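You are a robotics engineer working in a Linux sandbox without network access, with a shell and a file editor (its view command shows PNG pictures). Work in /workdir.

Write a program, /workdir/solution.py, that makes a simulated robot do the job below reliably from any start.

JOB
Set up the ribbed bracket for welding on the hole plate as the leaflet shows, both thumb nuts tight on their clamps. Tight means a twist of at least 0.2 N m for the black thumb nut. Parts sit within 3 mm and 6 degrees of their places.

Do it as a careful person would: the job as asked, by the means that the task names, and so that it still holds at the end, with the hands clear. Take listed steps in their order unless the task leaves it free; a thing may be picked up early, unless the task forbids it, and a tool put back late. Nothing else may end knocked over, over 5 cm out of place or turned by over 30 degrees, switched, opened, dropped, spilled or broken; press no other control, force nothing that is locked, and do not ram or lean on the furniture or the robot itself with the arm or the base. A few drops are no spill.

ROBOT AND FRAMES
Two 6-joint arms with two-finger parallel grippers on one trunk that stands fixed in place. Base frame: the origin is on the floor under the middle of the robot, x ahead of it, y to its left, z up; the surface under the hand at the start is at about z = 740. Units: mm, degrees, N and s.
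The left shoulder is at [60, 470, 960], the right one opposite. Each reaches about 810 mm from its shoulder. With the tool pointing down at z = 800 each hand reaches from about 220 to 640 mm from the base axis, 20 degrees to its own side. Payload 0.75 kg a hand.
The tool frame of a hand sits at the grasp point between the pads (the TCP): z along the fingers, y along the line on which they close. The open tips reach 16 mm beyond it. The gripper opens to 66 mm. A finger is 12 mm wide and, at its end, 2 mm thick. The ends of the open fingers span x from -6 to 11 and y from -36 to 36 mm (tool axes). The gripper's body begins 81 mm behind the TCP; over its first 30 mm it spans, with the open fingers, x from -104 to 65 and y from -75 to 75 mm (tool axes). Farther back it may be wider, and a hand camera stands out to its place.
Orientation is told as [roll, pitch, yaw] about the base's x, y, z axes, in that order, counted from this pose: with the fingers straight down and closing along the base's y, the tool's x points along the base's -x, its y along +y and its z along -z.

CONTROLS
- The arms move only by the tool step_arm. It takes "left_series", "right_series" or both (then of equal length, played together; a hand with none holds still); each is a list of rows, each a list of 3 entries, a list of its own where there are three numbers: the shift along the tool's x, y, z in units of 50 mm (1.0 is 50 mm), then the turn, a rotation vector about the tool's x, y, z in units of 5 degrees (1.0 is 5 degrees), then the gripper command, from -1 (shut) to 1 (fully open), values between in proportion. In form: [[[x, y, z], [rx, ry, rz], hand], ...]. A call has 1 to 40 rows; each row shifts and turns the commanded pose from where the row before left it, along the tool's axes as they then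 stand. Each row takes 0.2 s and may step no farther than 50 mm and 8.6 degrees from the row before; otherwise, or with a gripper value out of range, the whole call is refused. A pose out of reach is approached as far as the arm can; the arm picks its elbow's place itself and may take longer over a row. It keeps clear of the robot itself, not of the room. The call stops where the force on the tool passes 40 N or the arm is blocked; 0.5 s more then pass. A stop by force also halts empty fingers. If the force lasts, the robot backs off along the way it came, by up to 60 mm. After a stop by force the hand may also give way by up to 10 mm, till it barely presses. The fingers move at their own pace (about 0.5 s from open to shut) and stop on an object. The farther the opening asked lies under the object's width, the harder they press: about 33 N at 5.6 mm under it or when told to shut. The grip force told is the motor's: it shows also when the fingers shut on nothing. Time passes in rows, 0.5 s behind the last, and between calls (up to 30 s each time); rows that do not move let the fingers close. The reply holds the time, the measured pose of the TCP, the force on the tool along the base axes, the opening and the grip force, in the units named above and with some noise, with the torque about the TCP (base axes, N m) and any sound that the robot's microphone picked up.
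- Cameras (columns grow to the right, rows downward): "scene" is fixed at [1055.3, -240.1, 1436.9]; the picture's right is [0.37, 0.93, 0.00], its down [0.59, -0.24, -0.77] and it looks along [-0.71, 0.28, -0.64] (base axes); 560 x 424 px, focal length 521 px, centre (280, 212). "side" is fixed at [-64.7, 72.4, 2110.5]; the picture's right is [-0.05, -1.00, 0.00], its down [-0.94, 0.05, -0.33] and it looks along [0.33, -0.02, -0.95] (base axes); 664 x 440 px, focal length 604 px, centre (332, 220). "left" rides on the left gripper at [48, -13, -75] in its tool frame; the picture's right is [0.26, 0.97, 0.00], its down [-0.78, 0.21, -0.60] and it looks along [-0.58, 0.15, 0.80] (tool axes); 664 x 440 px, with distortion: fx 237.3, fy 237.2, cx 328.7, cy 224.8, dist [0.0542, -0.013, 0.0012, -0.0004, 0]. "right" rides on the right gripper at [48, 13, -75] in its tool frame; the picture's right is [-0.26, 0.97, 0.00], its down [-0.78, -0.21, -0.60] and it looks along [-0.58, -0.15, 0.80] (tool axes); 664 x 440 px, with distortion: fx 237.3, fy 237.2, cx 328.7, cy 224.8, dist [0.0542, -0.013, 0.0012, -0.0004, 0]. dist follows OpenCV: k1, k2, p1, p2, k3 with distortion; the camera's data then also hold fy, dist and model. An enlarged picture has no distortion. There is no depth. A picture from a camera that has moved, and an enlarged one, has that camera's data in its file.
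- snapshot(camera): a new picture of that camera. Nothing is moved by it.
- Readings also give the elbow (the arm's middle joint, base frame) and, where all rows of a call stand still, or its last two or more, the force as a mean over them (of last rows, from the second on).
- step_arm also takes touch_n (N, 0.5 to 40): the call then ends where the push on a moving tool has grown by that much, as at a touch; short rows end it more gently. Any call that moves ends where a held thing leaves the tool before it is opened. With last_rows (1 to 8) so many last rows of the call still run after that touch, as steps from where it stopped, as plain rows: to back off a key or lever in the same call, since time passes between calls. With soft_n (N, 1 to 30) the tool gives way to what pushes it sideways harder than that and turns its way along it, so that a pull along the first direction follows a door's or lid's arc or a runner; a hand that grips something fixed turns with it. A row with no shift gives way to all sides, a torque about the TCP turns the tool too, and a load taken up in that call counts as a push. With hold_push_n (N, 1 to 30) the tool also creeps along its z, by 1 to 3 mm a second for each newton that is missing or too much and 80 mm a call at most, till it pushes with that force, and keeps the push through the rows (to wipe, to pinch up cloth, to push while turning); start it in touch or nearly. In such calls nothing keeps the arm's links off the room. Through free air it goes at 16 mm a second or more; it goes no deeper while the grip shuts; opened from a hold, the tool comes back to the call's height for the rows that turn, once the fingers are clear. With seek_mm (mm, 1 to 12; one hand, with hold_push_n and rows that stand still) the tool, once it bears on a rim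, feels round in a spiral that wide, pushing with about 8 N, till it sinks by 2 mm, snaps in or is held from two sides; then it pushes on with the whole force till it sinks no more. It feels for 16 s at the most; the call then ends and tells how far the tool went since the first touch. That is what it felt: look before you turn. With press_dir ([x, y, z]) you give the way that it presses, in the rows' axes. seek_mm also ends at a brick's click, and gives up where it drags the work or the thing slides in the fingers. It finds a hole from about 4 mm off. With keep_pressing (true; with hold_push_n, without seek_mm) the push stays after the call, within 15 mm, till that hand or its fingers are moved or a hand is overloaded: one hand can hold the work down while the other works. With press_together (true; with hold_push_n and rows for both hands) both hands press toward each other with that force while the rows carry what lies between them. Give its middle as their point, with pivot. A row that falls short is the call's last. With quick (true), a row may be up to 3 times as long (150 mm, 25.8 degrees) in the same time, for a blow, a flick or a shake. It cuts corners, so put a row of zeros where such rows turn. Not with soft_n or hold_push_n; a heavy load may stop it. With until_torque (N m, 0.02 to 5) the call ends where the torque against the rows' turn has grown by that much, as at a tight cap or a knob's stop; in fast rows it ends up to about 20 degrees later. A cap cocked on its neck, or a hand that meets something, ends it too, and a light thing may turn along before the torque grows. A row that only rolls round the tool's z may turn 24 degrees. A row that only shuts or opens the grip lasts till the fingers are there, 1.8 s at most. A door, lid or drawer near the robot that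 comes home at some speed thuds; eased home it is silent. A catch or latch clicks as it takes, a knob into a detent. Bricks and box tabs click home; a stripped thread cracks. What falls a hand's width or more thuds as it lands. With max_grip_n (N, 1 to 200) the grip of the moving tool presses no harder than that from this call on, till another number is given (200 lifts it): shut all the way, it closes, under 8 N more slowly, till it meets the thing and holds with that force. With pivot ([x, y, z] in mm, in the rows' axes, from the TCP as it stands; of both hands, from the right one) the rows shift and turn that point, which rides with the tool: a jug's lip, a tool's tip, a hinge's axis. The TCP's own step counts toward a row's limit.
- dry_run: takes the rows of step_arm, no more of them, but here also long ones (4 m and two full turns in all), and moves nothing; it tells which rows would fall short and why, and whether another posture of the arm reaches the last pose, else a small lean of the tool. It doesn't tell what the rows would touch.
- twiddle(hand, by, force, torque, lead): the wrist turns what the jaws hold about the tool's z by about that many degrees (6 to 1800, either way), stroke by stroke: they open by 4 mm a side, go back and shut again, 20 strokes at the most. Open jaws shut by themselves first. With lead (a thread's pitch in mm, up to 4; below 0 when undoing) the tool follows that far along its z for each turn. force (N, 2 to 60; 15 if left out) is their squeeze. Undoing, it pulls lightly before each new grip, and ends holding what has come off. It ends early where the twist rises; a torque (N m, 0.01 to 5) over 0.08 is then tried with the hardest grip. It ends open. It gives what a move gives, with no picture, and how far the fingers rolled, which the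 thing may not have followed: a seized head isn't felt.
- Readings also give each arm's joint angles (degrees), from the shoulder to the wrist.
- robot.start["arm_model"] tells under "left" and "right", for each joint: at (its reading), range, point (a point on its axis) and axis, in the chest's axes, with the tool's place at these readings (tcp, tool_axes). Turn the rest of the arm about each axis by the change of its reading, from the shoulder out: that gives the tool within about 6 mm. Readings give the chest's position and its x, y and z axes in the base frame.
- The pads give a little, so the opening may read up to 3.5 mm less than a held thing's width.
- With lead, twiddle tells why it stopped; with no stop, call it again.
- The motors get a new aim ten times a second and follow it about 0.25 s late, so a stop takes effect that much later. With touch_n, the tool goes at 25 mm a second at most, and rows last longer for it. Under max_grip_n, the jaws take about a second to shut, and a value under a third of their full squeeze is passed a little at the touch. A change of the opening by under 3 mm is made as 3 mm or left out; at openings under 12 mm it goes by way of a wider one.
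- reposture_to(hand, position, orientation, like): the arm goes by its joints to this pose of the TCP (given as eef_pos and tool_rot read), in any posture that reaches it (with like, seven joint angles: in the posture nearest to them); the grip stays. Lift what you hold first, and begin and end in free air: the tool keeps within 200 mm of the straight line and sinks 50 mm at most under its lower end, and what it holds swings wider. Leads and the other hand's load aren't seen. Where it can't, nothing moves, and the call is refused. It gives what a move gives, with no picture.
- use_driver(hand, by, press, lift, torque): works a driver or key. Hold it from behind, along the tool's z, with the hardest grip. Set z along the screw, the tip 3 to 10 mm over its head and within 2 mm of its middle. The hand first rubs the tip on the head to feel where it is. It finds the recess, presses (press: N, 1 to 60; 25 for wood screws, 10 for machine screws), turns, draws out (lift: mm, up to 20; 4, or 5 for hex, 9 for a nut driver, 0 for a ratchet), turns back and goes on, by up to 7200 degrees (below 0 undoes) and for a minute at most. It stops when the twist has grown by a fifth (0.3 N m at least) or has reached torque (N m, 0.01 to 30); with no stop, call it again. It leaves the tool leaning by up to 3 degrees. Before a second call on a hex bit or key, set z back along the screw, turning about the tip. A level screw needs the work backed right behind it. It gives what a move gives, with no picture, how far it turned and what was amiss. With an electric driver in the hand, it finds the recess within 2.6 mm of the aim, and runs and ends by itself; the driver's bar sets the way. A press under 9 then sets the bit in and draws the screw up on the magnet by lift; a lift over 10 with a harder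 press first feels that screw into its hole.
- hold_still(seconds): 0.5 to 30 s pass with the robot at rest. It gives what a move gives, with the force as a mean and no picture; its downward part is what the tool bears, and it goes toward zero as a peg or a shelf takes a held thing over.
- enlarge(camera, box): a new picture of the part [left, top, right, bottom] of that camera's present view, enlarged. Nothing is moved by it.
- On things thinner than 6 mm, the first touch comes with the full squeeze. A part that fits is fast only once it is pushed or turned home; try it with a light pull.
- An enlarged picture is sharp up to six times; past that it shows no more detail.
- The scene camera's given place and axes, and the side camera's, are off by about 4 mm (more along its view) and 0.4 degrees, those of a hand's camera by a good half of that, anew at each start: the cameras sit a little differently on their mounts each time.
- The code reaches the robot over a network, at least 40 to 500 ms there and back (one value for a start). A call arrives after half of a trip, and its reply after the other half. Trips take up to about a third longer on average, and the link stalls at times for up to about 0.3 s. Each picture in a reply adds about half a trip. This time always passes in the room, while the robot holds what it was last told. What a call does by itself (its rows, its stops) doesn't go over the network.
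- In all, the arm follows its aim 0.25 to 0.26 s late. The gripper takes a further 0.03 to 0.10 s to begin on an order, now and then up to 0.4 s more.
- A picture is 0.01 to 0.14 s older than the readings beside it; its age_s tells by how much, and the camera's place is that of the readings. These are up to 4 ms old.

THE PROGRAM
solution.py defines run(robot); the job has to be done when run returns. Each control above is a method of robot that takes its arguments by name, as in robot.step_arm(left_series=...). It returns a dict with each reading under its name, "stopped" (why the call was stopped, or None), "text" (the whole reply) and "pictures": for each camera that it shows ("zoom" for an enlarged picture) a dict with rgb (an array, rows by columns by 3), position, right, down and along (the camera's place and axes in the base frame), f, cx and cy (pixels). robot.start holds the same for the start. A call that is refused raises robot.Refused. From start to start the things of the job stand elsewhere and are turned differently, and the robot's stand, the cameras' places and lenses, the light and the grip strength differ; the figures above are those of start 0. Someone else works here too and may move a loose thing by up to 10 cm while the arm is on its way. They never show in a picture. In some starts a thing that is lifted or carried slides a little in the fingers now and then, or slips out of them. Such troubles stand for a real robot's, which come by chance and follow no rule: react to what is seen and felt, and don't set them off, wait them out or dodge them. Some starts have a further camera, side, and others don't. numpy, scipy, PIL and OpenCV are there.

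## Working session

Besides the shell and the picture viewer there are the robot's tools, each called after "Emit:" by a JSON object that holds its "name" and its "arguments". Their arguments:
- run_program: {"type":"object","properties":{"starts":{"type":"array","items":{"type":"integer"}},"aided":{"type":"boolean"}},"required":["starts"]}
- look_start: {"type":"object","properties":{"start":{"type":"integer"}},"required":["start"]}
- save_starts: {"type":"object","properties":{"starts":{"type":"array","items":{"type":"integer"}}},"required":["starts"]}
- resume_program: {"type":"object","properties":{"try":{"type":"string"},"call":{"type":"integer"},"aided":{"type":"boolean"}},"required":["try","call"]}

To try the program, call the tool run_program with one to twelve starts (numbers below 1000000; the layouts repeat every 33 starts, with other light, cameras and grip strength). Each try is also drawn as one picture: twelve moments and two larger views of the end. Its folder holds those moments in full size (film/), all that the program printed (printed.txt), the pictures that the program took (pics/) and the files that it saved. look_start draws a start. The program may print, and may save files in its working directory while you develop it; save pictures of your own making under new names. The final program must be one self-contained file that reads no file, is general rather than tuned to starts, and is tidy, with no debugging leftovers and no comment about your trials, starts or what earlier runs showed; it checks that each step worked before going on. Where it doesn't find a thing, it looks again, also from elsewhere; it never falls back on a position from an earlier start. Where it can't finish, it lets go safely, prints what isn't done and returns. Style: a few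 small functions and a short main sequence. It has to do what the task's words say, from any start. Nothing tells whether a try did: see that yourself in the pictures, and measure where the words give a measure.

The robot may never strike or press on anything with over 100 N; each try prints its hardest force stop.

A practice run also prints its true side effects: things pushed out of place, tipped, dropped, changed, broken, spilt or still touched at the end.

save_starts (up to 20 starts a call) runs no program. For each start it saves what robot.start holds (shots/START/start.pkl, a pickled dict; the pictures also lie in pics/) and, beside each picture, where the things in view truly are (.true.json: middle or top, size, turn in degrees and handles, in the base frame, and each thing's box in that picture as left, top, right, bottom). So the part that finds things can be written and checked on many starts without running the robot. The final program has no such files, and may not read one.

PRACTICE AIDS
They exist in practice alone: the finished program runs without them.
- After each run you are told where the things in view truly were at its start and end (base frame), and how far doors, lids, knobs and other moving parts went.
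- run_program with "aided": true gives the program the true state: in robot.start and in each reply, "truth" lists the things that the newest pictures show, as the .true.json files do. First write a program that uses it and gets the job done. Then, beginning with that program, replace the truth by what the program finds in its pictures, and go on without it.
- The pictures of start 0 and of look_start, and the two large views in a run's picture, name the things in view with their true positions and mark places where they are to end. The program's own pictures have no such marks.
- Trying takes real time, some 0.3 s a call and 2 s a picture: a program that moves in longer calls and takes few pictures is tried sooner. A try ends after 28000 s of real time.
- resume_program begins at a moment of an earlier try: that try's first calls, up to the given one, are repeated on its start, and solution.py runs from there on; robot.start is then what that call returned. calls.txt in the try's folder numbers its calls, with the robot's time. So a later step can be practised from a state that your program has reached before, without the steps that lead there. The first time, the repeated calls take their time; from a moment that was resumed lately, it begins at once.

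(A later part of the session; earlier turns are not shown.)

Emit:
{"name": "run_program", "arguments": {"starts": [29,30,31,32,34,35,44,47,61,53,55,58], "aided": true}}

```text
start 29: the program ran to its end; ended at 1318 s after 675 calls; force stops 1, the hardest at 40 N; side effects: none; picture: runs/032_start29/film.png
truly, at the start (base frame, mm): copper backing plate middle [385.0, -290.0, 752.0], turned -90.0 degrees; bracket foot plate middle [482.0, -257.0, 752.0], turned -94.0 degrees; bracket top plate middle [611.0, -326.0, 753.0], turned -90.0 degrees; bracket web middle [470.0, 310.0, 775.0], turned -90.0 degrees; bracket rib middle [548.0, 376.0, 770.0], turned 0.0 degrees; bracket rib middle [548.0, 332.0, 770.0], turned 0.0 degrees; bracket rib middle [548.0, 288.0, 770.0], turned 0.0 degrees; bracket rib middle [548.0, 244.0, 770.0], turned 0.0 degrees; locating pin middle [301.0, 277.0, 766.0], turned -125.0 degrees; weld boss middle [375.0, 100.0, 750.0], turned 17.0 degrees; strap clamp middle [302.0, -99.0, 747.0], turned -173.0 degrees; locating pin middle [278.0, 7.0, 766.0], turned -88.0 degrees; weld boss middle [376.0, 430.0, 750.0], turned 152.0 degrees; strap clamp middle [344.0, -26.0, 747.0], turned -113.0 degrees; black thumb nut middle [278.0, -156.0, 748.0], turned 73.0 degrees; black thumb nut middle [359.0, -154.0, 748.0], turned 28.0 degrees
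truly, at the end (base frame, mm): copper backing plate middle [490.0, 20.0, 767.0], turned -90.0 degrees; bracket foot plate middle [490.0, 20.0, 772.0], turned -90.0 degrees; bracket top plate middle [490.0, 20.0, 827.0], turned -90.0 degrees; bracket web middle [490.0, 20.0, 799.0], turned 90.0 degrees; bracket rib middle [490.0, 68.0, 799.0], turned -180.0 degrees; bracket rib middle [490.0, 36.0, 799.0], turned 180.0 degrees; bracket rib middle [490.0, 4.0, 799.0], turned 0.0 degrees; bracket rib middle [490.0, -28.0, 799.0], turned 0.0 degrees; locating pin middle [490.0, 95.0, 766.0], turned 117.0 degrees; weld boss middle [489.0, -39.0, 834.0], turned 2.0 degrees; strap clamp middle [490.0, -95.0, 775.0], turned -90.0 degrees; locating pin middle [490.0, -55.0, 766.0], turned -131.0 degrees; weld boss middle [490.0, 79.0, 834.0], turned -133.0 degrees; strap clamp middle [490.0, 135.0, 775.0], turned 90.0 degrees; black thumb nut middle [490.0, -105.0, 794.0], turned -121.0 degrees; black thumb nut middle [490.0, 145.0, 794.0], turned -139.0 degrees

start 30: the program ran to its end; ended at 1308 s after 666 calls; force stops 2, the hardest at 40 N; side effects: none; picture: runs/032_start30/film.png
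truly, at the start (base frame, mm): copper backing plate middle [275.0, -244.0, 752.0], turned -91.0 degrees; bracket foot plate middle [428.0, -273.0, 752.0], turned -95.0 degrees; bracket top plate middle [546.0, -179.0, 752.0], turned -106.0 degrees; bracket web middle [420.0, 360.0, 775.0], turned -90.0 degrees; bracket rib middle [498.0, 426.0, 770.0], turned 0.0 degrees; bracket rib middle [498.0, 382.0, 770.0], turned 0.0 degrees; bracket rib middle [498.0, 338.0, 770.0], turned 0.0 degrees; bracket rib middle [498.0, 294.0, 770.0], turned 0.0 degrees; locating pin middle [565.0, 156.0, 766.0], turned 65.0 degrees; weld boss middle [535.0, 246.0, 750.0], turned 145.0 degrees; strap clamp middle [345.0, 357.0, 747.0], turned -72.0 degrees; locating pin middle [257.0, 25.0, 766.0], turned 172.0 degrees; weld boss middle [247.0, -39.0, 750.0], turned -36.0 degrees; strap clamp middle [227.0, 322.0, 747.0], turned 138.0 degrees; black thumb nut middle [330.0, 12.0, 748.0], turned 88.0 degrees; black thumb nut middle [549.0, -64.0, 748.0], turned -122.0 degrees
truly, at the end (base frame, mm): copper backing plate middle [441.0, 70.0, 767.0], turned 90.0 degrees; bracket foot plate middle [440.0, 70.0, 772.0], turned 90.0 degrees; bracket top plate middle [440.0, 70.0, 827.0], turned -91.0 degrees; bracket web middle [440.0, 70.0, 799.0], turned -90.0 degrees; bracket rib middle [440.0, 118.0, 799.0], turned -180.0 degrees; bracket rib middle [440.0, 86.0, 799.0], turned 180.0 degrees; bracket rib middle [440.0, 54.0, 799.0], turned 180.0 degrees; bracket rib middle [440.0, 22.0, 799.0], turned 180.0 degrees; locating pin middle [440.0, 145.0, 766.0], turned 99.0 degrees; weld boss middle [441.0, 129.0, 834.0], turned -170.0 degrees; strap clamp middle [440.0, 185.0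, 775.0], turned 90.0 degrees; locating pin middle [440.0, -5.0, 766.0], turned 145.0 degrees; weld boss middle [439.0, 11.0, 834.0], turned 69.0 degrees; strap clamp middle [440.0, -45.0, 775.0], turned -92.0 degrees; black thumb nut middle [440.0, 195.0, 794.0], turned 31.0 degrees; black thumb nut middle [440.0, -55.0, 794.0], turned 138.0 degrees

start 31: the program ran to its end; ended at 674 s after 327 calls; force stops 8, the hardest at 40 N; side effects: none; picture: runs/032_start31/film.png
truly, at the start (base frame, mm): copper backing plate middle [341.0, -210.0, 752.0], turned -85.0 degrees; bracket foot plate middle [425.0, -240.0, 752.0], turned -90.0 degrees; bracket top plate middle [532.0, -178.0, 752.0], turned -101.0 degrees; bracket web middle [420.0, 360.0, 775.0], turned -90.0 degrees; bracket rib middle [498.0, 426.0, 770.0], turned 0.0 degrees; bracket rib middle [498.0, 382.0, 770.0], turned 0.0 degrees; bracket rib middle [498.0, 338.0, 770.0], turned 0.0 degrees; bracket rib middle [498.0, 294.0, 770.0], turned 0.0 degrees; locating pin middle [495.0, 496.0, 766.0], turned 70.0 degrees; weld boss middle [604.0, 255.0, 750.0], turned 10.0 degrees; strap clamp middle [305.0, -58.0, 747.0], turned -37.0 degrees; locating pin middle [442.0, 477.0, 766.0], turned 55.0 degrees; weld boss middle [343.0, 516.0, 750.0], turned -15.0 degrees; strap clamp middle [215.0, 4.0, 747.0], turned -78.0 degrees; black thumb nut middle [550.0, 47.0, 748.0], turned 75.0 degrees; black thumb nut middle [274.0, 26.0, 748.0], turned -137.0 degrees
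truly, at the end (base frame, mm): copper backing plate middle [469.0, 89.0, 781.0], turned -90.0 degrees; bracket foot plate middle [425.0, -240.0, 752.0], turned -90.0 degrees; bracket top plate middle [532.0, -178.0, 752.0], turned -101.0 degrees; bracket web middle [420.0, 360.0, 775.0], turned -90.0 degrees; bracket rib middle [498.0, 426.0, 770.0], turned 0.0 degrees; bracket rib middle [498.0, 382.0, 770.0], turned 0.0 degrees; bracket rib middle [498.0, 338.0, 770.0], turned 0.0 degrees; bracket rib middle [498.0, 294.0, 770.0], turned 0.0 degrees; locating pin middle [440.0, 145.0, 766.0], turned 69.0 degrees; weld boss middle [604.0, 255.0, 750.0], turned 10.0 degrees; strap clamp middle [305.0, -58.0, 747.0], turned -37.0 degrees; locating pin middle [440.0, -5.0, 766.0], turned -99.0 degrees; weld boss middle [343.0, 516.0, 750.0], turned -15.0 degrees; strap clamp middle [215.0, 4.0, 747.0], turned -78.0 degrees; black thumb nut middle [550.0, 47.0, 748.0], turned 75.0 degrees; black thumb nut middle [274.0, 26.0, 748.0], turned -137.0 degrees
Stopped, as a copper plate could not be fitted: no hand can take the copper plate. Not fitted: copper plate, foot plate, strap clamp, strap clamp, thumb nut, thumb nut, web, rib, rib, rib, rib, top plate, weld boss, weld boss

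start 32: the program ran to its end; ended at 1353 s after 753 calls; force stops 0; side effects: none; picture: runs/032_start32/film.png
truly, at the start (base frame, mm): copper backing plate middle [346.0, -407.0, 752.0], turned -86.0 degrees; bracket foot plate middle [475.0, -440.0, 752.0], turned -90.0 degrees; bracket top plate middle [598.0, -386.0, 753.0], turned -90.0 degrees; bracket web middle [470.0, 160.0, 775.0], turned -90.0 degrees; bracket rib middle [548.0, 226.0, 770.0], turned 0.0 degrees; bracket rib middle [548.0, 182.0, 770.0], turned 0.0 degrees; bracket rib middle [548.0, 138.0, 770.0], turned 0.0 degrees; bracket rib middle [548.0, 94.0, 770.0], turned 0.0 degrees; locating pin middle [368.0, -162.0, 766.0], turned -121.0 degrees; weld boss middle [397.0, 44.0, 750.0], turned 89.0 degrees; strap clamp middle [267.0, -89.0, 747.0], turned 99.0 degrees; locating pin middle [390.0, -49.0, 766.0], turned 141.0 degrees; weld boss middle [386.0, -257.0, 750.0], turned -145.0 degrees; strap clamp middle [274.0, 28.0, 747.0], turned -32.0 degrees; black thumb nut middle [277.0, -359.0, 748.0], turned -33.0 degrees; black thumb nut middle [305.0, -257.0, 748.0], turned 124.0 degrees
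truly, at the end (base frame, mm): copper backing plate middle [490.0, -130.0, 767.0], turned -90.0 degrees; bracket foot plate middle [490.0, -130.0, 772.0], turned -90.0 degrees; bracket top plate middle [490.0, -130.0, 827.0], turned -90.0 degrees; bracket web middle [490.0, -130.0, 799.0], turned -90.0 degrees; bracket rib middle [490.0, -82.0, 799.0], turned -180.0 degrees; bracket rib middle [490.0, -114.0, 799.0], turned -180.0 degrees; bracket rib middle [490.0, -146.0, 799.0], turned 180.0 degrees; bracket rib middle [491.0, -178.0, 799.0], turned -180.0 degrees; locating pin middle [490.0, -205.0, 766.0], turned -124.0 degrees; weld boss middle [490.0, -72.0, 834.0], turned 89.0 degrees; strap clamp middle [490.0, -245.0, 775.0], turned -90.0 degrees; locating pin middle [490.0, -55.0, 766.0], turned 67.0 degrees; weld boss middle [490.0, -189.0, 834.0], turned 20.0 degrees; strap clamp middle [490.0, -15.0, 775.0], turned 89.0 degrees; black thumb nut middle [490.0, -255.0, 794.0], turned -93.0 degrees; black thumb nut middle [490.0, -5.0, 794.0], turned -73.0 degrees

start 34: the program ran to its end; ended at 677 s after 312 calls; force stops 0; side effects: none; picture: runs/032_start34/film.png
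truly, at the start (base frame, mm): copper backing plate middle [388.0, -475.0, 752.0], turned -81.0 degrees; bracket foot plate middle [524.0, -470.0, 752.0], turned -92.0 degrees; bracket top plate middle [725.0, -443.0, 743.0], turned -72.0 degrees; bracket web middle [520.0, 160.0, 775.0], turned -90.0 degrees; bracket rib middle [598.0, 226.0, 770.0], turned 0.0 degrees; bracket rib middle [598.0, 182.0, 770.0], turned 0.0 degrees; bracket rib middle [598.0, 138.0, 770.0], turned 0.0 degrees; bracket rib middle [598.0, 94.0, 770.0], turned 0.0 degrees; locating pin middle [310.0, 25.0, 766.0], turned -117.0 degrees; weld boss middle [548.0, 269.0, 750.0], turned 24.0 degrees; strap clamp middle [360.0, -190.0, 747.0], turned 128.0 degrees; locating pin middle [472.0, 66.0, 766.0], turned 62.0 degrees; weld boss middle [471.0, 226.0, 751.0], turned 86.0 degrees; strap clamp middle [322.0, 176.0, 747.0], turned 83.0 degrees; black thumb nut middle [638.0, -38.0, 748.0], turned -174.0 degrees; black thumb nut middle [362.0, -39.0, 748.0], turned -129.0 degrees
truly, at the end (base frame, mm): copper backing plate middle [388.0, -475.0, 752.0], turned -81.0 degrees; bracket foot plate middle [524.0, -470.0, 752.0], turned -92.0 degrees; bracket top plate middle [725.0, -443.0, 743.0], turned -72.0 degrees; bracket web middle [520.0, 160.0, 775.0], turned -90.0 degrees; bracket rib middle [598.0, 226.0, 770.0], turned 0.0 degrees; bracket rib middle [598.0, 182.0, 770.0], turned 0.0 degrees; bracket rib middle [598.0, 138.0, 770.0], turned 0.0 degrees; bracket rib middle [598.0, 94.0, 770.0], turned 0.0 degrees; locating pin middle [310.0, 25.0, 766.0], turned -117.0 degrees; weld boss middle [548.0, 269.0, 750.0], turned 24.0 degrees; strap clamp middle [360.0, -190.0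, 747.0], turned 128.0 degrees; locating pin middle [472.0, 66.0, 766.0], turned 62.0 degrees; weld boss middle [471.0, 226.0, 751.0], turned 86.0 degrees; strap clamp middle [322.0, 176.0, 747.0], turned 83.0 degrees; black thumb nut middle [691.0, -29.0, 748.0], turned -168.0 degrees; black thumb nut middle [362.0, -39.0, 748.0], turned -129.0 degrees
Stopped, as a thumb nut could not be fitted: a thumb nut is not to be found. Not fitted: locating pin, locating pin, copper plate, foot plate, strap clamp, strap clamp, thumb nut, thumb nut, web, rib, rib, rib, rib, top plate, weld boss, weld boss

start 35: the program ran to its end; ended at 1526 s after 767 calls; force stops 0; side effects: none; picture: runs/032_start35/film.png
truly, at the start (base frame, mm): copper backing plate middle [436.0, -372.0, 752.0], turned -87.0 degrees; bracket foot plate middle [525.0, -340.0, 752.0], turned -90.0 degrees; bracket top plate middle [668.0, -338.0, 753.0], turned -89.0 degrees; bracket web middle [520.0, 260.0, 775.0], turned -90.0 degrees; bracket rib middle [598.0, 326.0, 770.0], turned 0.0 degrees; bracket rib middle [598.0, 282.0, 770.0], turned 0.0 degrees; bracket rib middle [598.0, 238.0, 770.0], turned 0.0 degrees; bracket rib middle [598.0, 194.0, 770.0], turned 0.0 degrees; locating pin middle [379.0, 359.0, 766.0], turned -111.0 degrees; weld boss middle [509.0, 412.0, 750.0], turned -139.0 degrees; strap clamp middle [394.0, -99.0, 747.0], turned 116.0 degrees; locating pin middle [455.0, 313.0, 766.0], turned 51.0 degrees; weld boss middle [327.0, 132.0, 750.0], turned 65.0 degrees; strap clamp middle [316.0, -80.0, 747.0], turned 96.0 degrees; black thumb nut middle [645.0, 72.0, 748.0], turned -60.0 degrees; black thumb nut middle [383.0, -235.0, 748.0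], turned -57.0 degrees
truly, at the end (base frame, mm): copper backing plate middle [540.0, -30.0, 767.0], turned 90.0 degrees; bracket foot plate middle [540.0, -30.0, 772.0], turned -90.0 degrees; bracket top plate middle [540.0, -30.0, 827.0], turned -90.0 degrees; bracket web middle [540.0, -30.0, 799.0], turned -90.0 degrees; bracket rib middle [540.0, 18.0, 799.0], turned 0.0 degrees; bracket rib middle [540.0, -14.0, 799.0], turned 0.0 degrees; bracket rib middle [540.0, -46.0, 799.0], turned 180.0 degrees; bracket rib middle [540.0, -78.0, 799.0], turned 180.0 degrees; locating pin middle [540.0, 45.0, 766.0], turned 123.0 degrees; weld boss middle [541.0, 29.0, 834.0], turned -79.0 degrees; strap clamp middle [540.0, -145.0, 775.0], turned -90.0 degrees; locating pin middle [540.0, -105.0, 766.0], turned 36.0 degrees; weld boss middle [540.0, -89.0, 834.0], turned 49.0 degrees; strap clamp middle [540.0, 86.0, 775.0], turned 90.0 degrees; black thumb nut middle [540.0, 95.0, 794.0], turned 133.0 degrees; black thumb nut middle [540.0, -155.0, 794.0], turned 62.0 degrees

start 44: the program ran to its end; ended at 1241 s after 560 calls; force stops 0; side effects: locating pin on the floor; picture: runs/032_start44/film.png
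truly, at the start (base frame, mm): copper backing plate middle [417.0, -322.0, 752.0], turned -92.0 degrees; bracket foot plate middle [519.0, -291.0, 752.0], turned -97.0 degrees; bracket top plate middle [623.0, -307.0, 753.0], turned -90.0 degrees; bracket web middle [520.0, 310.0, 775.0], turned -90.0 degrees; bracket rib middle [598.0, 376.0, 770.0], turned 0.0 degrees; bracket rib middle [598.0, 332.0, 770.0], turned 0.0 degrees; bracket rib middle [598.0, 288.0, 770.0], turned 0.0 degrees; bracket rib middle [598.0, 244.0, 770.0], turned 0.0 degrees; locating pin middle [367.0, 106.0, 766.0], turned -61.0 degrees; weld boss middle [388.0, -50.0, 750.0], turned 109.0 degrees; strap clamp middle [421.0, 24.0, 751.0], turned -109.0 degrees; locating pin middle [359.0, 1.0, 766.0], turned 36.0 degrees; weld boss middle [442.0, 209.0, 750.0], turned -151.0 degrees; strap clamp middle [667.0, -84.0, 747.0], turned 137.0 degrees; black thumb nut middle [648.0, 61.0, 748.0], turned -122.0 degrees; black thumb nut middle [641.0, -148.0, 748.0], turned 79.0 degrees
truly, at the end (base frame, mm): copper backing plate middle [417.0, -322.0, 752.0], turned -92.0 degrees; bracket foot plate middle [519.0, -291.0, 752.0], turned -97.0 degrees; bracket top plate middle [623.0, -307.0, 753.0], turned -90.0 degrees; bracket web middle [520.0, 310.0, 775.0], turned -90.0 degrees; bracket rib middle [598.0, 376.0, 770.0], turned 0.0 degrees; bracket rib middle [598.0, 332.0, 770.0], turned 0.0 degrees; bracket rib middle [598.0, 288.0, 770.0], turned 0.0 degrees; bracket rib middle [598.0, 244.0, 770.0], turned 0.0 degrees; locating pin middle [367.0, 106.0, 766.0], turned -61.0 degrees; weld boss middle [388.0, -50.0, 750.0], turned 109.0 degrees; strap clamp middle [421.0,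 24.0, 751.0], turned -109.0 degrees; locating pin middle [407.0, -121.0, 8.0], turned -126.0 degrees; weld boss middle [442.0, 209.0, 750.0], turned -151.0 degrees; strap clamp middle [665.0, -110.0, 747.0], turned 141.0 degrees; black thumb nut middle [667.0, 95.0, 748.0], turned 77.0 degrees; black thumb nut middle [641.0, -148.0, 748.0], turned 79.0 degrees
Stopped, as a locating pin could not be fitted: a locating pin is not to be found. Not fitted: locating pin, locating pin, copper plate, foot plate, strap clamp, strap clamp, thumb nut, thumb nut, web, rib, rib, rib, rib, top plate, weld boss, weld boss

start 47: the program ran to its end; ended at 1647 s after 947 calls; force stops 2, the hardest at 40 N; side effects: none; picture: runs/032_start47/film.png
truly, at the start (base frame, mm): copper backing plate middle [485.0, -240.0, 752.0], turned -90.0 degrees; bracket foot plate middle [560.0, -238.0, 752.0], turned -91.0 degrees; bracket top plate middle [713.0, -169.0, 751.0], turned -90.0 degrees; bracket web middle [570.0, 360.0, 775.0], turned -90.0 degrees; bracket rib middle [648.0, 426.0, 770.0], turned 0.0 degrees; bracket rib middle [648.0, 382.0, 770.0], turned 0.0 degrees; bracket rib middle [648.0, 338.0, 770.0], turned 0.0 degrees; bracket rib middle [648.0, 294.0, 770.0], turned 0.0 degrees; locating pin middle [452.0, 440.0, 766.0], turned 10.0 degrees; weld boss middle [608.0, 240.0, 750.0], turned -80.0 degrees; strap clamp middle [449.0, -17.0, 747.0], turned 68.0 degrees; locating pin middle [494.0, 115.0, 766.0], turned 151.0 degrees; weld boss middle [651.0, -119.0, 750.0], turned -10.0 degrees; strap clamp middle [376.0, -177.0, 747.0], turned 137.0 degrees; black thumb nut middle [705.0, 256.0, 748.0], turned 68.0 degrees; black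 thumb nut middle [442.0, -94.0, 748.0], turned 171.0 degrees
truly, at the end (base frame, mm): copper backing plate middle [590.0, 70.0, 767.0], turned -90.0 degrees; bracket foot plate middle [590.0, 70.0, 772.0], turned -90.0 degrees; bracket top plate middle [590.0, 69.0, 827.0], turned -90.0 degrees; bracket web middle [590.0, 70.0, 799.0], turned -90.0 degrees; bracket rib middle [590.0, 117.0, 799.0], turned 0.0 degrees; bracket rib middle [590.0, 86.0, 799.0], turned -1.0 degrees; bracket rib middle [590.0, 54.0, 799.0], turned 0.0 degrees; bracket rib middle [590.0, 22.0, 799.0], turned 0.0 degrees; locating pin middle [590.0, 145.0, 766.0], turned 34.0 degrees; weld boss middle [591.0, 128.0, 834.0], turned -50.0 degrees; strap clamp middle [590.0, 186.0, 775.0], turned 90.0 degrees; locating pin middle [590.0, -5.0, 766.0], turned 101.0 degrees; weld boss middle [590.0, 10.0, 834.0], turned 20.0 degrees; strap clamp middle [590.0, -46.0, 776.0], turned -90.0 degrees; black thumb nut middle [590.0, 195.0, 794.0], turned -72.0 degrees; black thumb nut middle [590.0, -55.0, 795.0], turned 177.0 degrees

start 61: the program ran to its end; ended at 1410 s after 683 calls; force stops 1, the hardest at 40 N; side effects: none; picture: runs/032_start61/film.png
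truly, at the start (base frame, mm): copper backing plate middle [343.0, -194.0, 749.0], turned -83.0 degrees; bracket foot plate middle [475.0, -290.0, 752.0], turned -90.0 degrees; bracket top plate middle [622.0, -324.0, 753.0], turned -87.0 degrees; bracket web middle [470.0, 310.0, 775.0], turned -90.0 degrees; bracket rib middle [548.0, 376.0, 770.0], turned 0.0 degrees; bracket rib middle [548.0, 332.0, 770.0], turned 0.0 degrees; bracket rib middle [548.0, 288.0, 770.0], turned 0.0 degrees; bracket rib middle [548.0, 244.0, 770.0], turned 0.0 degrees; locating pin middle [403.0, 385.0, 766.0], turned 100.0 degrees; weld boss middle [507.0, 189.0, 751.0], turned -3.0 degrees; strap clamp middle [324.0, 134.0, 751.0], turned 179.0 degrees; locating pin middle [663.0, 410.0, 766.0], turned 75.0 degrees; weld boss middle [418.0, 180.0, 750.0], turned 156.0 degrees; strap clamp middle [603.0, 154.0, 747.0], turned 132.0 degrees; black thumb nut middle [341.0, -20.0, 748.0], turned 23.0 degrees; black thumb nut middle [561.0, -188.0, 748.0], turned 162.0 degrees
truly, at the end (base frame, mm): copper backing plate middle [490.0, 20.0, 767.0], turned -90.0 degrees; bracket foot plate middle [490.0, 20.0, 772.0], turned -90.0 degrees; bracket top plate middle [491.0, 20.0, 827.0], turned -90.0 degrees; bracket web middle [491.0, 20.0, 799.0], turned 90.0 degrees; bracket rib middle [491.0, 68.0, 799.0], turned -180.0 degrees; bracket rib middle [491.0, 36.0, 799.0], turned -180.0 degrees; bracket rib middle [491.0, 4.0, 799.0], turned 0.0 degrees; bracket rib middle [491.0, -28.0, 799.0], turned 0.0 degrees; locating pin middle [490.0, -55.0, 766.0], turned -14.0 degrees; weld boss middle [491.0, 78.0, 834.0], turned -4.0 degrees; strap clamp middle [490.0, -96.0, 775.0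], turned -90.0 degrees; locating pin middle [490.0, 95.0, 766.0], turned 77.0 degrees; weld boss middle [491.0, -40.0, 834.0], turned -160.0 degrees; strap clamp middle [490.0, 136.0, 775.0], turned 90.0 degrees; black thumb nut middle [490.0, 145.0, 794.0], turned -61.0 degrees; black thumb nut middle [490.0, -105.0, 794.0], turned 61.0 degrees

start 53: the program ran to its end; ended at 1367 s after 695 calls; force stops 0; side effects: none; picture: runs/032_start53/film.png
truly, at the start (base frame, mm): copper backing plate middle [384.0, -340.0, 752.0], turned -87.0 degrees; bracket foot plate middle [475.0, -340.0, 752.0], turned -90.0 degrees; bracket top plate middle [596.0, -321.0, 753.0], turned -90.0 degrees; bracket web middle [470.0, 260.0, 775.0], turned -90.0 degrees; bracket rib middle [548.0, 326.0, 770.0], turned 0.0 degrees; bracket rib middle [548.0, 282.0, 770.0], turned 0.0 degrees; bracket rib middle [548.0, 238.0, 770.0], turned 0.0 degrees; bracket rib middle [548.0, 194.0, 770.0], turned 0.0 degrees; locating pin middle [295.0, 57.0, 766.0], turned -70.0 degrees; weld boss middle [415.0, 228.0, 750.0], turned -162.0 degrees; strap clamp middle [267.0, 267.0, 747.0], turned 5.0 degrees; locating pin middle [424.0, 134.0, 766.0], turned 50.0 degrees; weld boss middle [315.0, 343.0, 750.0], turned 85.0 degrees; strap clamp middle [610.0, 50.0, 747.0], turned -117.0 degrees; black thumb nut middle [608.0, -25.0, 748.0], turned 9.0 degrees; black thumb nut middle [326.0, -174.0, 748.0], turned 26.0 degrees
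truly, at the end (base frame, mm): copper backing plate middle [490.0, -30.0, 767.0], turned -90.0 degrees; bracket foot plate middle [490.0, -30.0, 772.0], turned -90.0 degrees; bracket top plate middle [491.0, -30.0, 827.0], turned -90.0 degrees; bracket web middle [490.0, -30.0, 799.0], turned -90.0 degrees; bracket rib middle [491.0, 18.0, 799.0], turned 0.0 degrees; bracket rib middle [491.0, -14.0, 799.0], turned 0.0 degrees; bracket rib middle [491.0, -46.0, 799.0], turned 0.0 degrees; bracket rib middle [491.0, -78.0, 799.0], turned 180.0 degrees; locating pin middle [490.0, -105.0, 766.0], turned -81.0 degrees; weld boss middle [491.0, -89.0, 834.0], turned 78.0 degrees; strap clamp middle [490.0, 86.0, 775.0], turned 90.0 degrees; locating pin middle [490.0, 45.0, 766.0], turned 148.0 degrees; weld boss middle [491.0, 28.0, 834.0], turned -34.0 degrees; strap clamp middle [490.0, -145.0, 775.0], turned -90.0 degrees; black thumb nut middle [490.0, 95.0, 794.0], turned 13.0 degrees; black thumb nut middle [490.0, -155.0, 794.0], turned -119.0 degrees

start 55: the program ran to its end; ended at 1469 s after 741 calls; force stops 0; side effects: none; picture: runs/032_start55/film.png
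truly, at the start (base frame, mm): copper backing plate middle [334.0, -97.0, 749.0], turned -101.0 degrees; bracket foot plate middle [475.0, -190.0, 752.0], turned -84.0 degrees; bracket top plate middle [565.0, -190.0, 753.0], turned -90.0 degrees; bracket web middle [470.0, 410.0, 775.0], turned -90.0 degrees; bracket rib middle [548.0, 476.0, 770.0], turned 0.0 degrees; bracket rib middle [548.0, 432.0, 770.0], turned 0.0 degrees; bracket rib middle [548.0, 388.0, 770.0], turned 0.0 degrees; bracket rib middle [548.0, 344.0, 770.0], turned 0.0 degrees; locating pin middle [484.0, 553.0, 766.0], turned -176.0 degrees; weld boss middle [599.0, 118.0, 750.0], turned 34.0 degrees; strap clamp middle [621.0, 7.0, 747.0], turned -127.0 degrees; locating pin middle [637.0, 199.0, 766.0], turned -98.0 degrees; weld boss middle [602.0, 239.0, 750.0], turned 150.0 degrees; strap clamp middle [289.0, 193.0, 751.0], turned 103.0 degrees; black thumb nut middle [272.0, 38.0, 748.0], turned -174.0 degrees; black thumb nut middle [330.0, 85.0, 748.0], turned 2.0 degrees
truly, at the end (base frame, mm): copper backing plate middle [490.0, 120.0, 767.0], turned -90.0 degrees; bracket foot plate middle [490.0, 120.0, 772.0], turned -90.0 degrees; bracket top plate middle [490.0, 120.0, 827.0], turned -90.0 degrees; bracket web middle [490.0, 120.0, 799.0], turned 90.0 degrees; bracket rib middle [490.0, 168.0, 799.0], turned -180.0 degrees; bracket rib middle [490.0, 136.0, 799.0], turned -180.0 degrees; bracket rib middle [490.0, 104.0, 799.0], turned -180.0 degrees; bracket rib middle [490.0, 72.0, 799.0], turned -180.0 degrees; locating pin middle [490.0, 195.0, 766.0], turned -174.0 degrees; weld boss middle [490.0, 61.0, 834.0], turned 34.0 degrees; strap clamp middle [490.0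, 4.0, 775.0], turned -90.0 degrees; locating pin middle [490.0, 45.0, 766.0], turned -113.0 degrees; weld boss middle [490.0, 179.0, 834.0], turned 150.0 degrees; strap clamp middle [490.0, 236.0, 775.0], turned 89.0 degrees; black thumb nut middle [490.0, -5.0, 794.0], turned -15.0 degrees; black thumb nut middle [490.0, 245.0, 794.0], turned -151.0 degrees

start 58: the program ran to its end; ended at 1371 s after 713 calls; force stops 0; side effects: none; picture: runs/032_start58/film.png
truly, at the start (base frame, mm): copper backing plate middle [376.0, -391.0, 752.0], turned -85.0 degrees; bracket foot plate middle [469.0, -392.0, 752.0], turned -95.0 degrees; bracket top plate middle [593.0, -324.0, 751.0], turned -73.0 degrees; bracket web middle [470.0, 210.0, 775.0], turned -90.0 degrees; bracket rib middle [548.0, 276.0, 770.0], turned 0.0 degrees; bracket rib middle [548.0, 232.0, 770.0], turned 0.0 degrees; bracket rib middle [548.0, 188.0, 770.0], turned 0.0 degrees; bracket rib middle [548.0, 144.0, 770.0], turned 0.0 degrees; locating pin middle [350.0, 264.0, 766.0], turned 139.0 degrees; weld boss middle [607.0, -158.0, 750.0], turned -131.0 degrees; strap clamp middle [315.0, -203.0, 747.0], turned -146.0 degrees; locating pin middle [373.0, 336.0, 766.0], turned 97.0 degrees; weld boss middle [376.0, -120.0, 750.0], turned -171.0 degrees; strap clamp middle [271.0, 172.0, 747.0], turned -45.0 degrees; black thumb nut middle [277.0, -144.0, 748.0], turned 78.0 degrees; black thumb nut middle [330.0, -99.0, 748.0], turned -5.0 degrees
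truly, at the end (base frame, mm): copper backing plate middle [490.0, -80.0, 767.0], turned -90.0 degrees; bracket foot plate middle [490.0, -80.0, 772.0], turned -90.0 degrees; bracket top plate middle [490.0, -80.0, 827.0], turned -89.0 degrees; bracket web middle [490.0, -80.0, 799.0], turned -90.0 degrees; bracket rib middle [490.0, -32.0, 799.0], turned 0.0 degrees; bracket rib middle [490.0, -64.0, 799.0], turned 0.0 degrees; bracket rib middle [490.0, -96.0, 799.0], turned -180.0 degrees; bracket rib middle [491.0, -128.0, 799.0], turned -180.0 degrees; locating pin middle [490.0, -155.0, 766.0], turned -56.0 degrees; weld boss middle [491.0, -139.0, 834.0], turned -132.0 degrees; strap clamp middle [490.0, -195.0, 775.0], turned -90.0 degrees; locating pin middle [490.0, -5.0, 766.0], turned 157.0 degrees; weld boss middle [490.0, -21.0, 834.0], turned -66.0 degrees; strap clamp middle [490.0, 35.0, 775.0], turned 89.0 degrees; black thumb nut middle [490.0, -205.0, 794.0], turned -67.0 degrees; black thumb nut middle [490.0, 45.0, 794.0], turned -107.0 degrees
```

```bash
cd /workdir; for s in 29 30 31 32 34 35 44 47 61 53 55 58; do echo "== $s"; grep -E "MISHAP|GAVE|SKIP|CAUGHT|Trace|Error|tow |DROPPING|STOPPED" runs/032_start$s/log.txt | cut -c1-230; done
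```

```text
== 29
[165 t338 cpu69] STOPPED step_arm stopped in row 2 (right hand): the force on the tool passed its limit at 40 N (the readings are from after the stop); the commanded pose is now the measured one
== 30
[162 t344 cpu83] STOPPED step_arm stopped in row 2 (right hand): the force on the tool passed its limit at 40 N (the readings are from after the stop); the commanded pose is now the measured one
[609 t1215 cpu117] STOPPED step_arm stopped in row 2 (right hand): the force on the tool passed its limit at 40 N (the readings are from after the stop); the commanded pose is now the measured one
== 31
[134 t277 cpu63] STOPPED step_arm stopped in row 3 (right hand): the force on the tool passed its limit at 40 N (the readings are from after the stop); the commanded pose is now the measured one
[135 t279 cpu63] STOPPED step_arm stopped in row 4 (right hand): the force on the tool passed its limit at 40 N (the readings are from after the stop); the commanded pose is now the measured one
[136 t281 cpu63] STOPPED step_arm stopped in row 6 (right hand): the force on the tool passed its limit at 40 N (the readings are from after the stop); the commanded pose is now the measured one
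[139 t285 cpu63] STOPPED step_arm stopped in row 2 (right hand): the force on the tool passed its limit at 40 N (the readings are from after the stop); the commanded pose is now the measured one
[139 t285 cpu63] CAUGHT the right arm was stopped in row 2 (right hand): the force on the tool passed its limit at 40 N (the readings are from after the stop); the commanded pose is now the measured one
[139 t285 cpu63] MISHAP the right arm was stopped in row 2 (right hand): the force on the tool passed its limit at 40 N (the readings are from after the stop); the commanded pose is now the measured one <[0, 10, 48] y-88.0 t1>
[143 t289 cpu63] STOPPED step_arm stopped in row 4 (right hand): the force on the tool passed its limit at 40 N (the readings are from after the stop); the commanded pose is now the measured one
[145 t292 cpu63] STOPPED step_arm stopped in row 3 (right hand): the force on the tool passed its limit at 40 N (the readings are from after the stop); the commanded pose is now the measured one
[147 t294 cpu63] STOPPED step_arm stopped in row 2 (right hand): the force on the tool passed its limit at 40 N (the readings are from after the stop); the commanded pose is now the measured one
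[149 t296 cpu63] STOPPED step_arm stopped in row 2 (right hand): the force on the tool passed its limit at 40 N (the readings are from after the stop); the commanded pose is now the measured one
[149 t296 cpu63] MISHAP the right arm was stopped in row 2 (right hand): the force on the tool passed its limit at 40 N (the readings are from after the stop); the commanded pose is now the measured one <[0, 5, 45] y-89.0 t1>
[159 t315 cpu64] MISHAP the copper plate is not where it was seen <[29, 19, 16] y-90.0 t30>
[167 t329 cpu70] MISHAP no hand can take the copper plate <[29, 19, 16] y-90.0 t30>
[235 t477 cpu107] MISHAP a copper plate is not to be found <[29, 19, 16] y-90.0 t30>
[243 t495 cpu112] MISHAP no hand can take the copper plate <[29, 19, 16] y-90.0 t30>
[254 t517 cpu116] MISHAP no hand can take the copper plate <[29, 19, 16] y-90.0 t30>
[324 t666 cpu151] MISHAP no hand can take the copper plate <[29, 19, 16] y-90.0 t30>
[324 t666 cpu151] GAVE UP a copper plate could not be fitted: no hand can take the copper plate
== 32
== 34
[81 t181 cpu71] MISHAP the thumb nut is not where it was seen <[151, 101, -17] y-168.0 t0> <[-178, 91, -17] y-129.0 t0>
[95 t201 cpu75] MISHAP no hand can take the thumb nut <[151, 101, -17] y-168.0 t0> <[-178, 91, -17] y-129.0 t0>
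[176 t391 cpu160] MISHAP a thumb nut is not to be found <[151, 101, -17] y-168.0 t0> <[-178, 91, -17] y-129.0 t0>
[187 t405 cpu164] MISHAP no hand can take the thumb nut <[151, 101, -17] y-168.0 t0> <[-178, 91, -17] y-129.0 t0>
[201 t426 cpu168] MISHAP no hand can take the thumb nut <[151, 101, -17] y-168.0 t0> <[-178, 91, -17] y-129.0 t0>
[218 t452 cpu175] MISHAP no hand can take the thumb nut <[151, 101, -17] y-168.0 t0> <[-178, 91, -17] y-129.0 t0>
[229 t468 cpu179] MISHAP no hand can take the thumb nut <[151, 101, -17] y-168.0 t0> <[-178, 91, -17] y-129.0 t0>
[309 t668 cpu268] MISHAP a thumb nut is not to be found <[151, 101, -17] y-168.0 t0> <[-178, 91, -17] y-129.0 t0>
[309 t668 cpu268] GAVE UP a thumb nut could not be fitted: a thumb nut is not to be found
== 35
[675 t1355 cpu114] tow top plate right [ 129.36 -367.21   -8.19] [-50.   0.   0.] 20
== 44
[80 t176 cpu90] tow strap clamp right [ 122.53 -100.1    -6.25] [ -0. -30.   0.] 50
[111 t276 cpu97] STOPPED step_arm stopped in row 1 (left hand): the held thing left the tool; the commanded pose is now the measured one
[111 t276 cpu97] MISHAP the thumb nut slipped out of the fingers <[127, 75, -17] y77.0 t180> <[101, -168, -17] y79.0 t0>
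[137 t328 cpu103] STOPPED step_arm stopped in row 5 (right hand): the held thing left the tool; the commanded pose is now the measured one
[137 t328 cpu103] MISHAP the locating pin slipped out of the fingers <[-173, 86, 1] y-61.0 t0> <[-278, -20, -111] y-71.0 t150>
[194 t447 cpu114] MISHAP a locating pin is not to be found <[-173, 86, 1] y-61.0 t0> <[-133, -141, -757] y-126.0 t90>
[255 t574 cpu124] MISHAP a locating pin is not to be found <[-173, 86, 1] y-61.0 t0> <[-133, -141, -757] y-126.0 t90>
[311 t693 cpu135] MISHAP a locating pin is not to be found <[-173, 86, 1] y-61.0 t0> <[-133, -141, -757] y-126.0 t90>
[375 t831 cpu146] MISHAP a locating pin is not to be found <[-173, 86, 1] y-61.0 t0> <[-133, -141, -757] y-126.0 t90>
[435 t959 cpu157] MISHAP a locating pin is not to be found <[-173, 86, 1] y-61.0 t0> <[-133, -141, -757] y-126.0 t90>
[497 t1096 cpu171] MISHAP a locating pin is not to be found <[-173, 86, 1] y-61.0 t0> <[-133, -141, -757] y-126.0 t90>
[557 t1230 cpu182] MISHAP a locating pin is not to be found <[-173, 86, 1] y-61.0 t0> <[-133, -141, -757] y-126.0 t90>
[557 t1230 cpu182] GAVE UP a locating pin could not be fitted: a locating pin is not to be found
== 47
[81 t191 cpu55] STOPPED step_arm stopped in row 7 (left hand): the held thing left the tool; the commanded pose is now the measured one
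[81 t191 cpu55] MISHAP the locating pin slipped out of the fingers <[-138, 370, 1] y10.0 t0> <[-91, 45, 1] y167.0 t0>
[177 t347 cpu64] STOPPED step_arm stopped in row 2 (left hand): the force on the tool passed its limit at 40 N (the readings are from after the stop); the commanded pose is now the measured one
[761 t1318 cpu106] STOPPED step_arm stopped in row 7 (left hand): the held thing left the tool; the commanded pose is now the measured one
[761 t1318 cpu106] MISHAP the rib slipped out of the fingers <[58, 356, 5] y0.0 t0> <[58, 312, 5] y-1.0 t0> <[0, -16, 34] y0.0 t0> <[0, -48, 34] y0.0 t0>
[833 t1443 cpu131] tow top plate right [ 122.26 -298.05   -4.87] [-85.   0.   0.] 40
[881 t1544 cpu141] STOPPED step_arm stopped in row 4 (left hand): the force on the tool passed its limit at 40 N (the readings are from after the stop); the commanded pose is now the measured one
== 61
[138 t311 cpu90] STOPPED step_arm stopped in row 2 (right hand): the force on the tool passed its limit at 40 N (the readings are from after the stop); the commanded pose is now the measured one
== 53
== 55
[80 t172 cpu63] tow strap clamp right [ 127.08 -119.41   -6.13] [-15.45 -47.55   0.  ] 50
== 58
```

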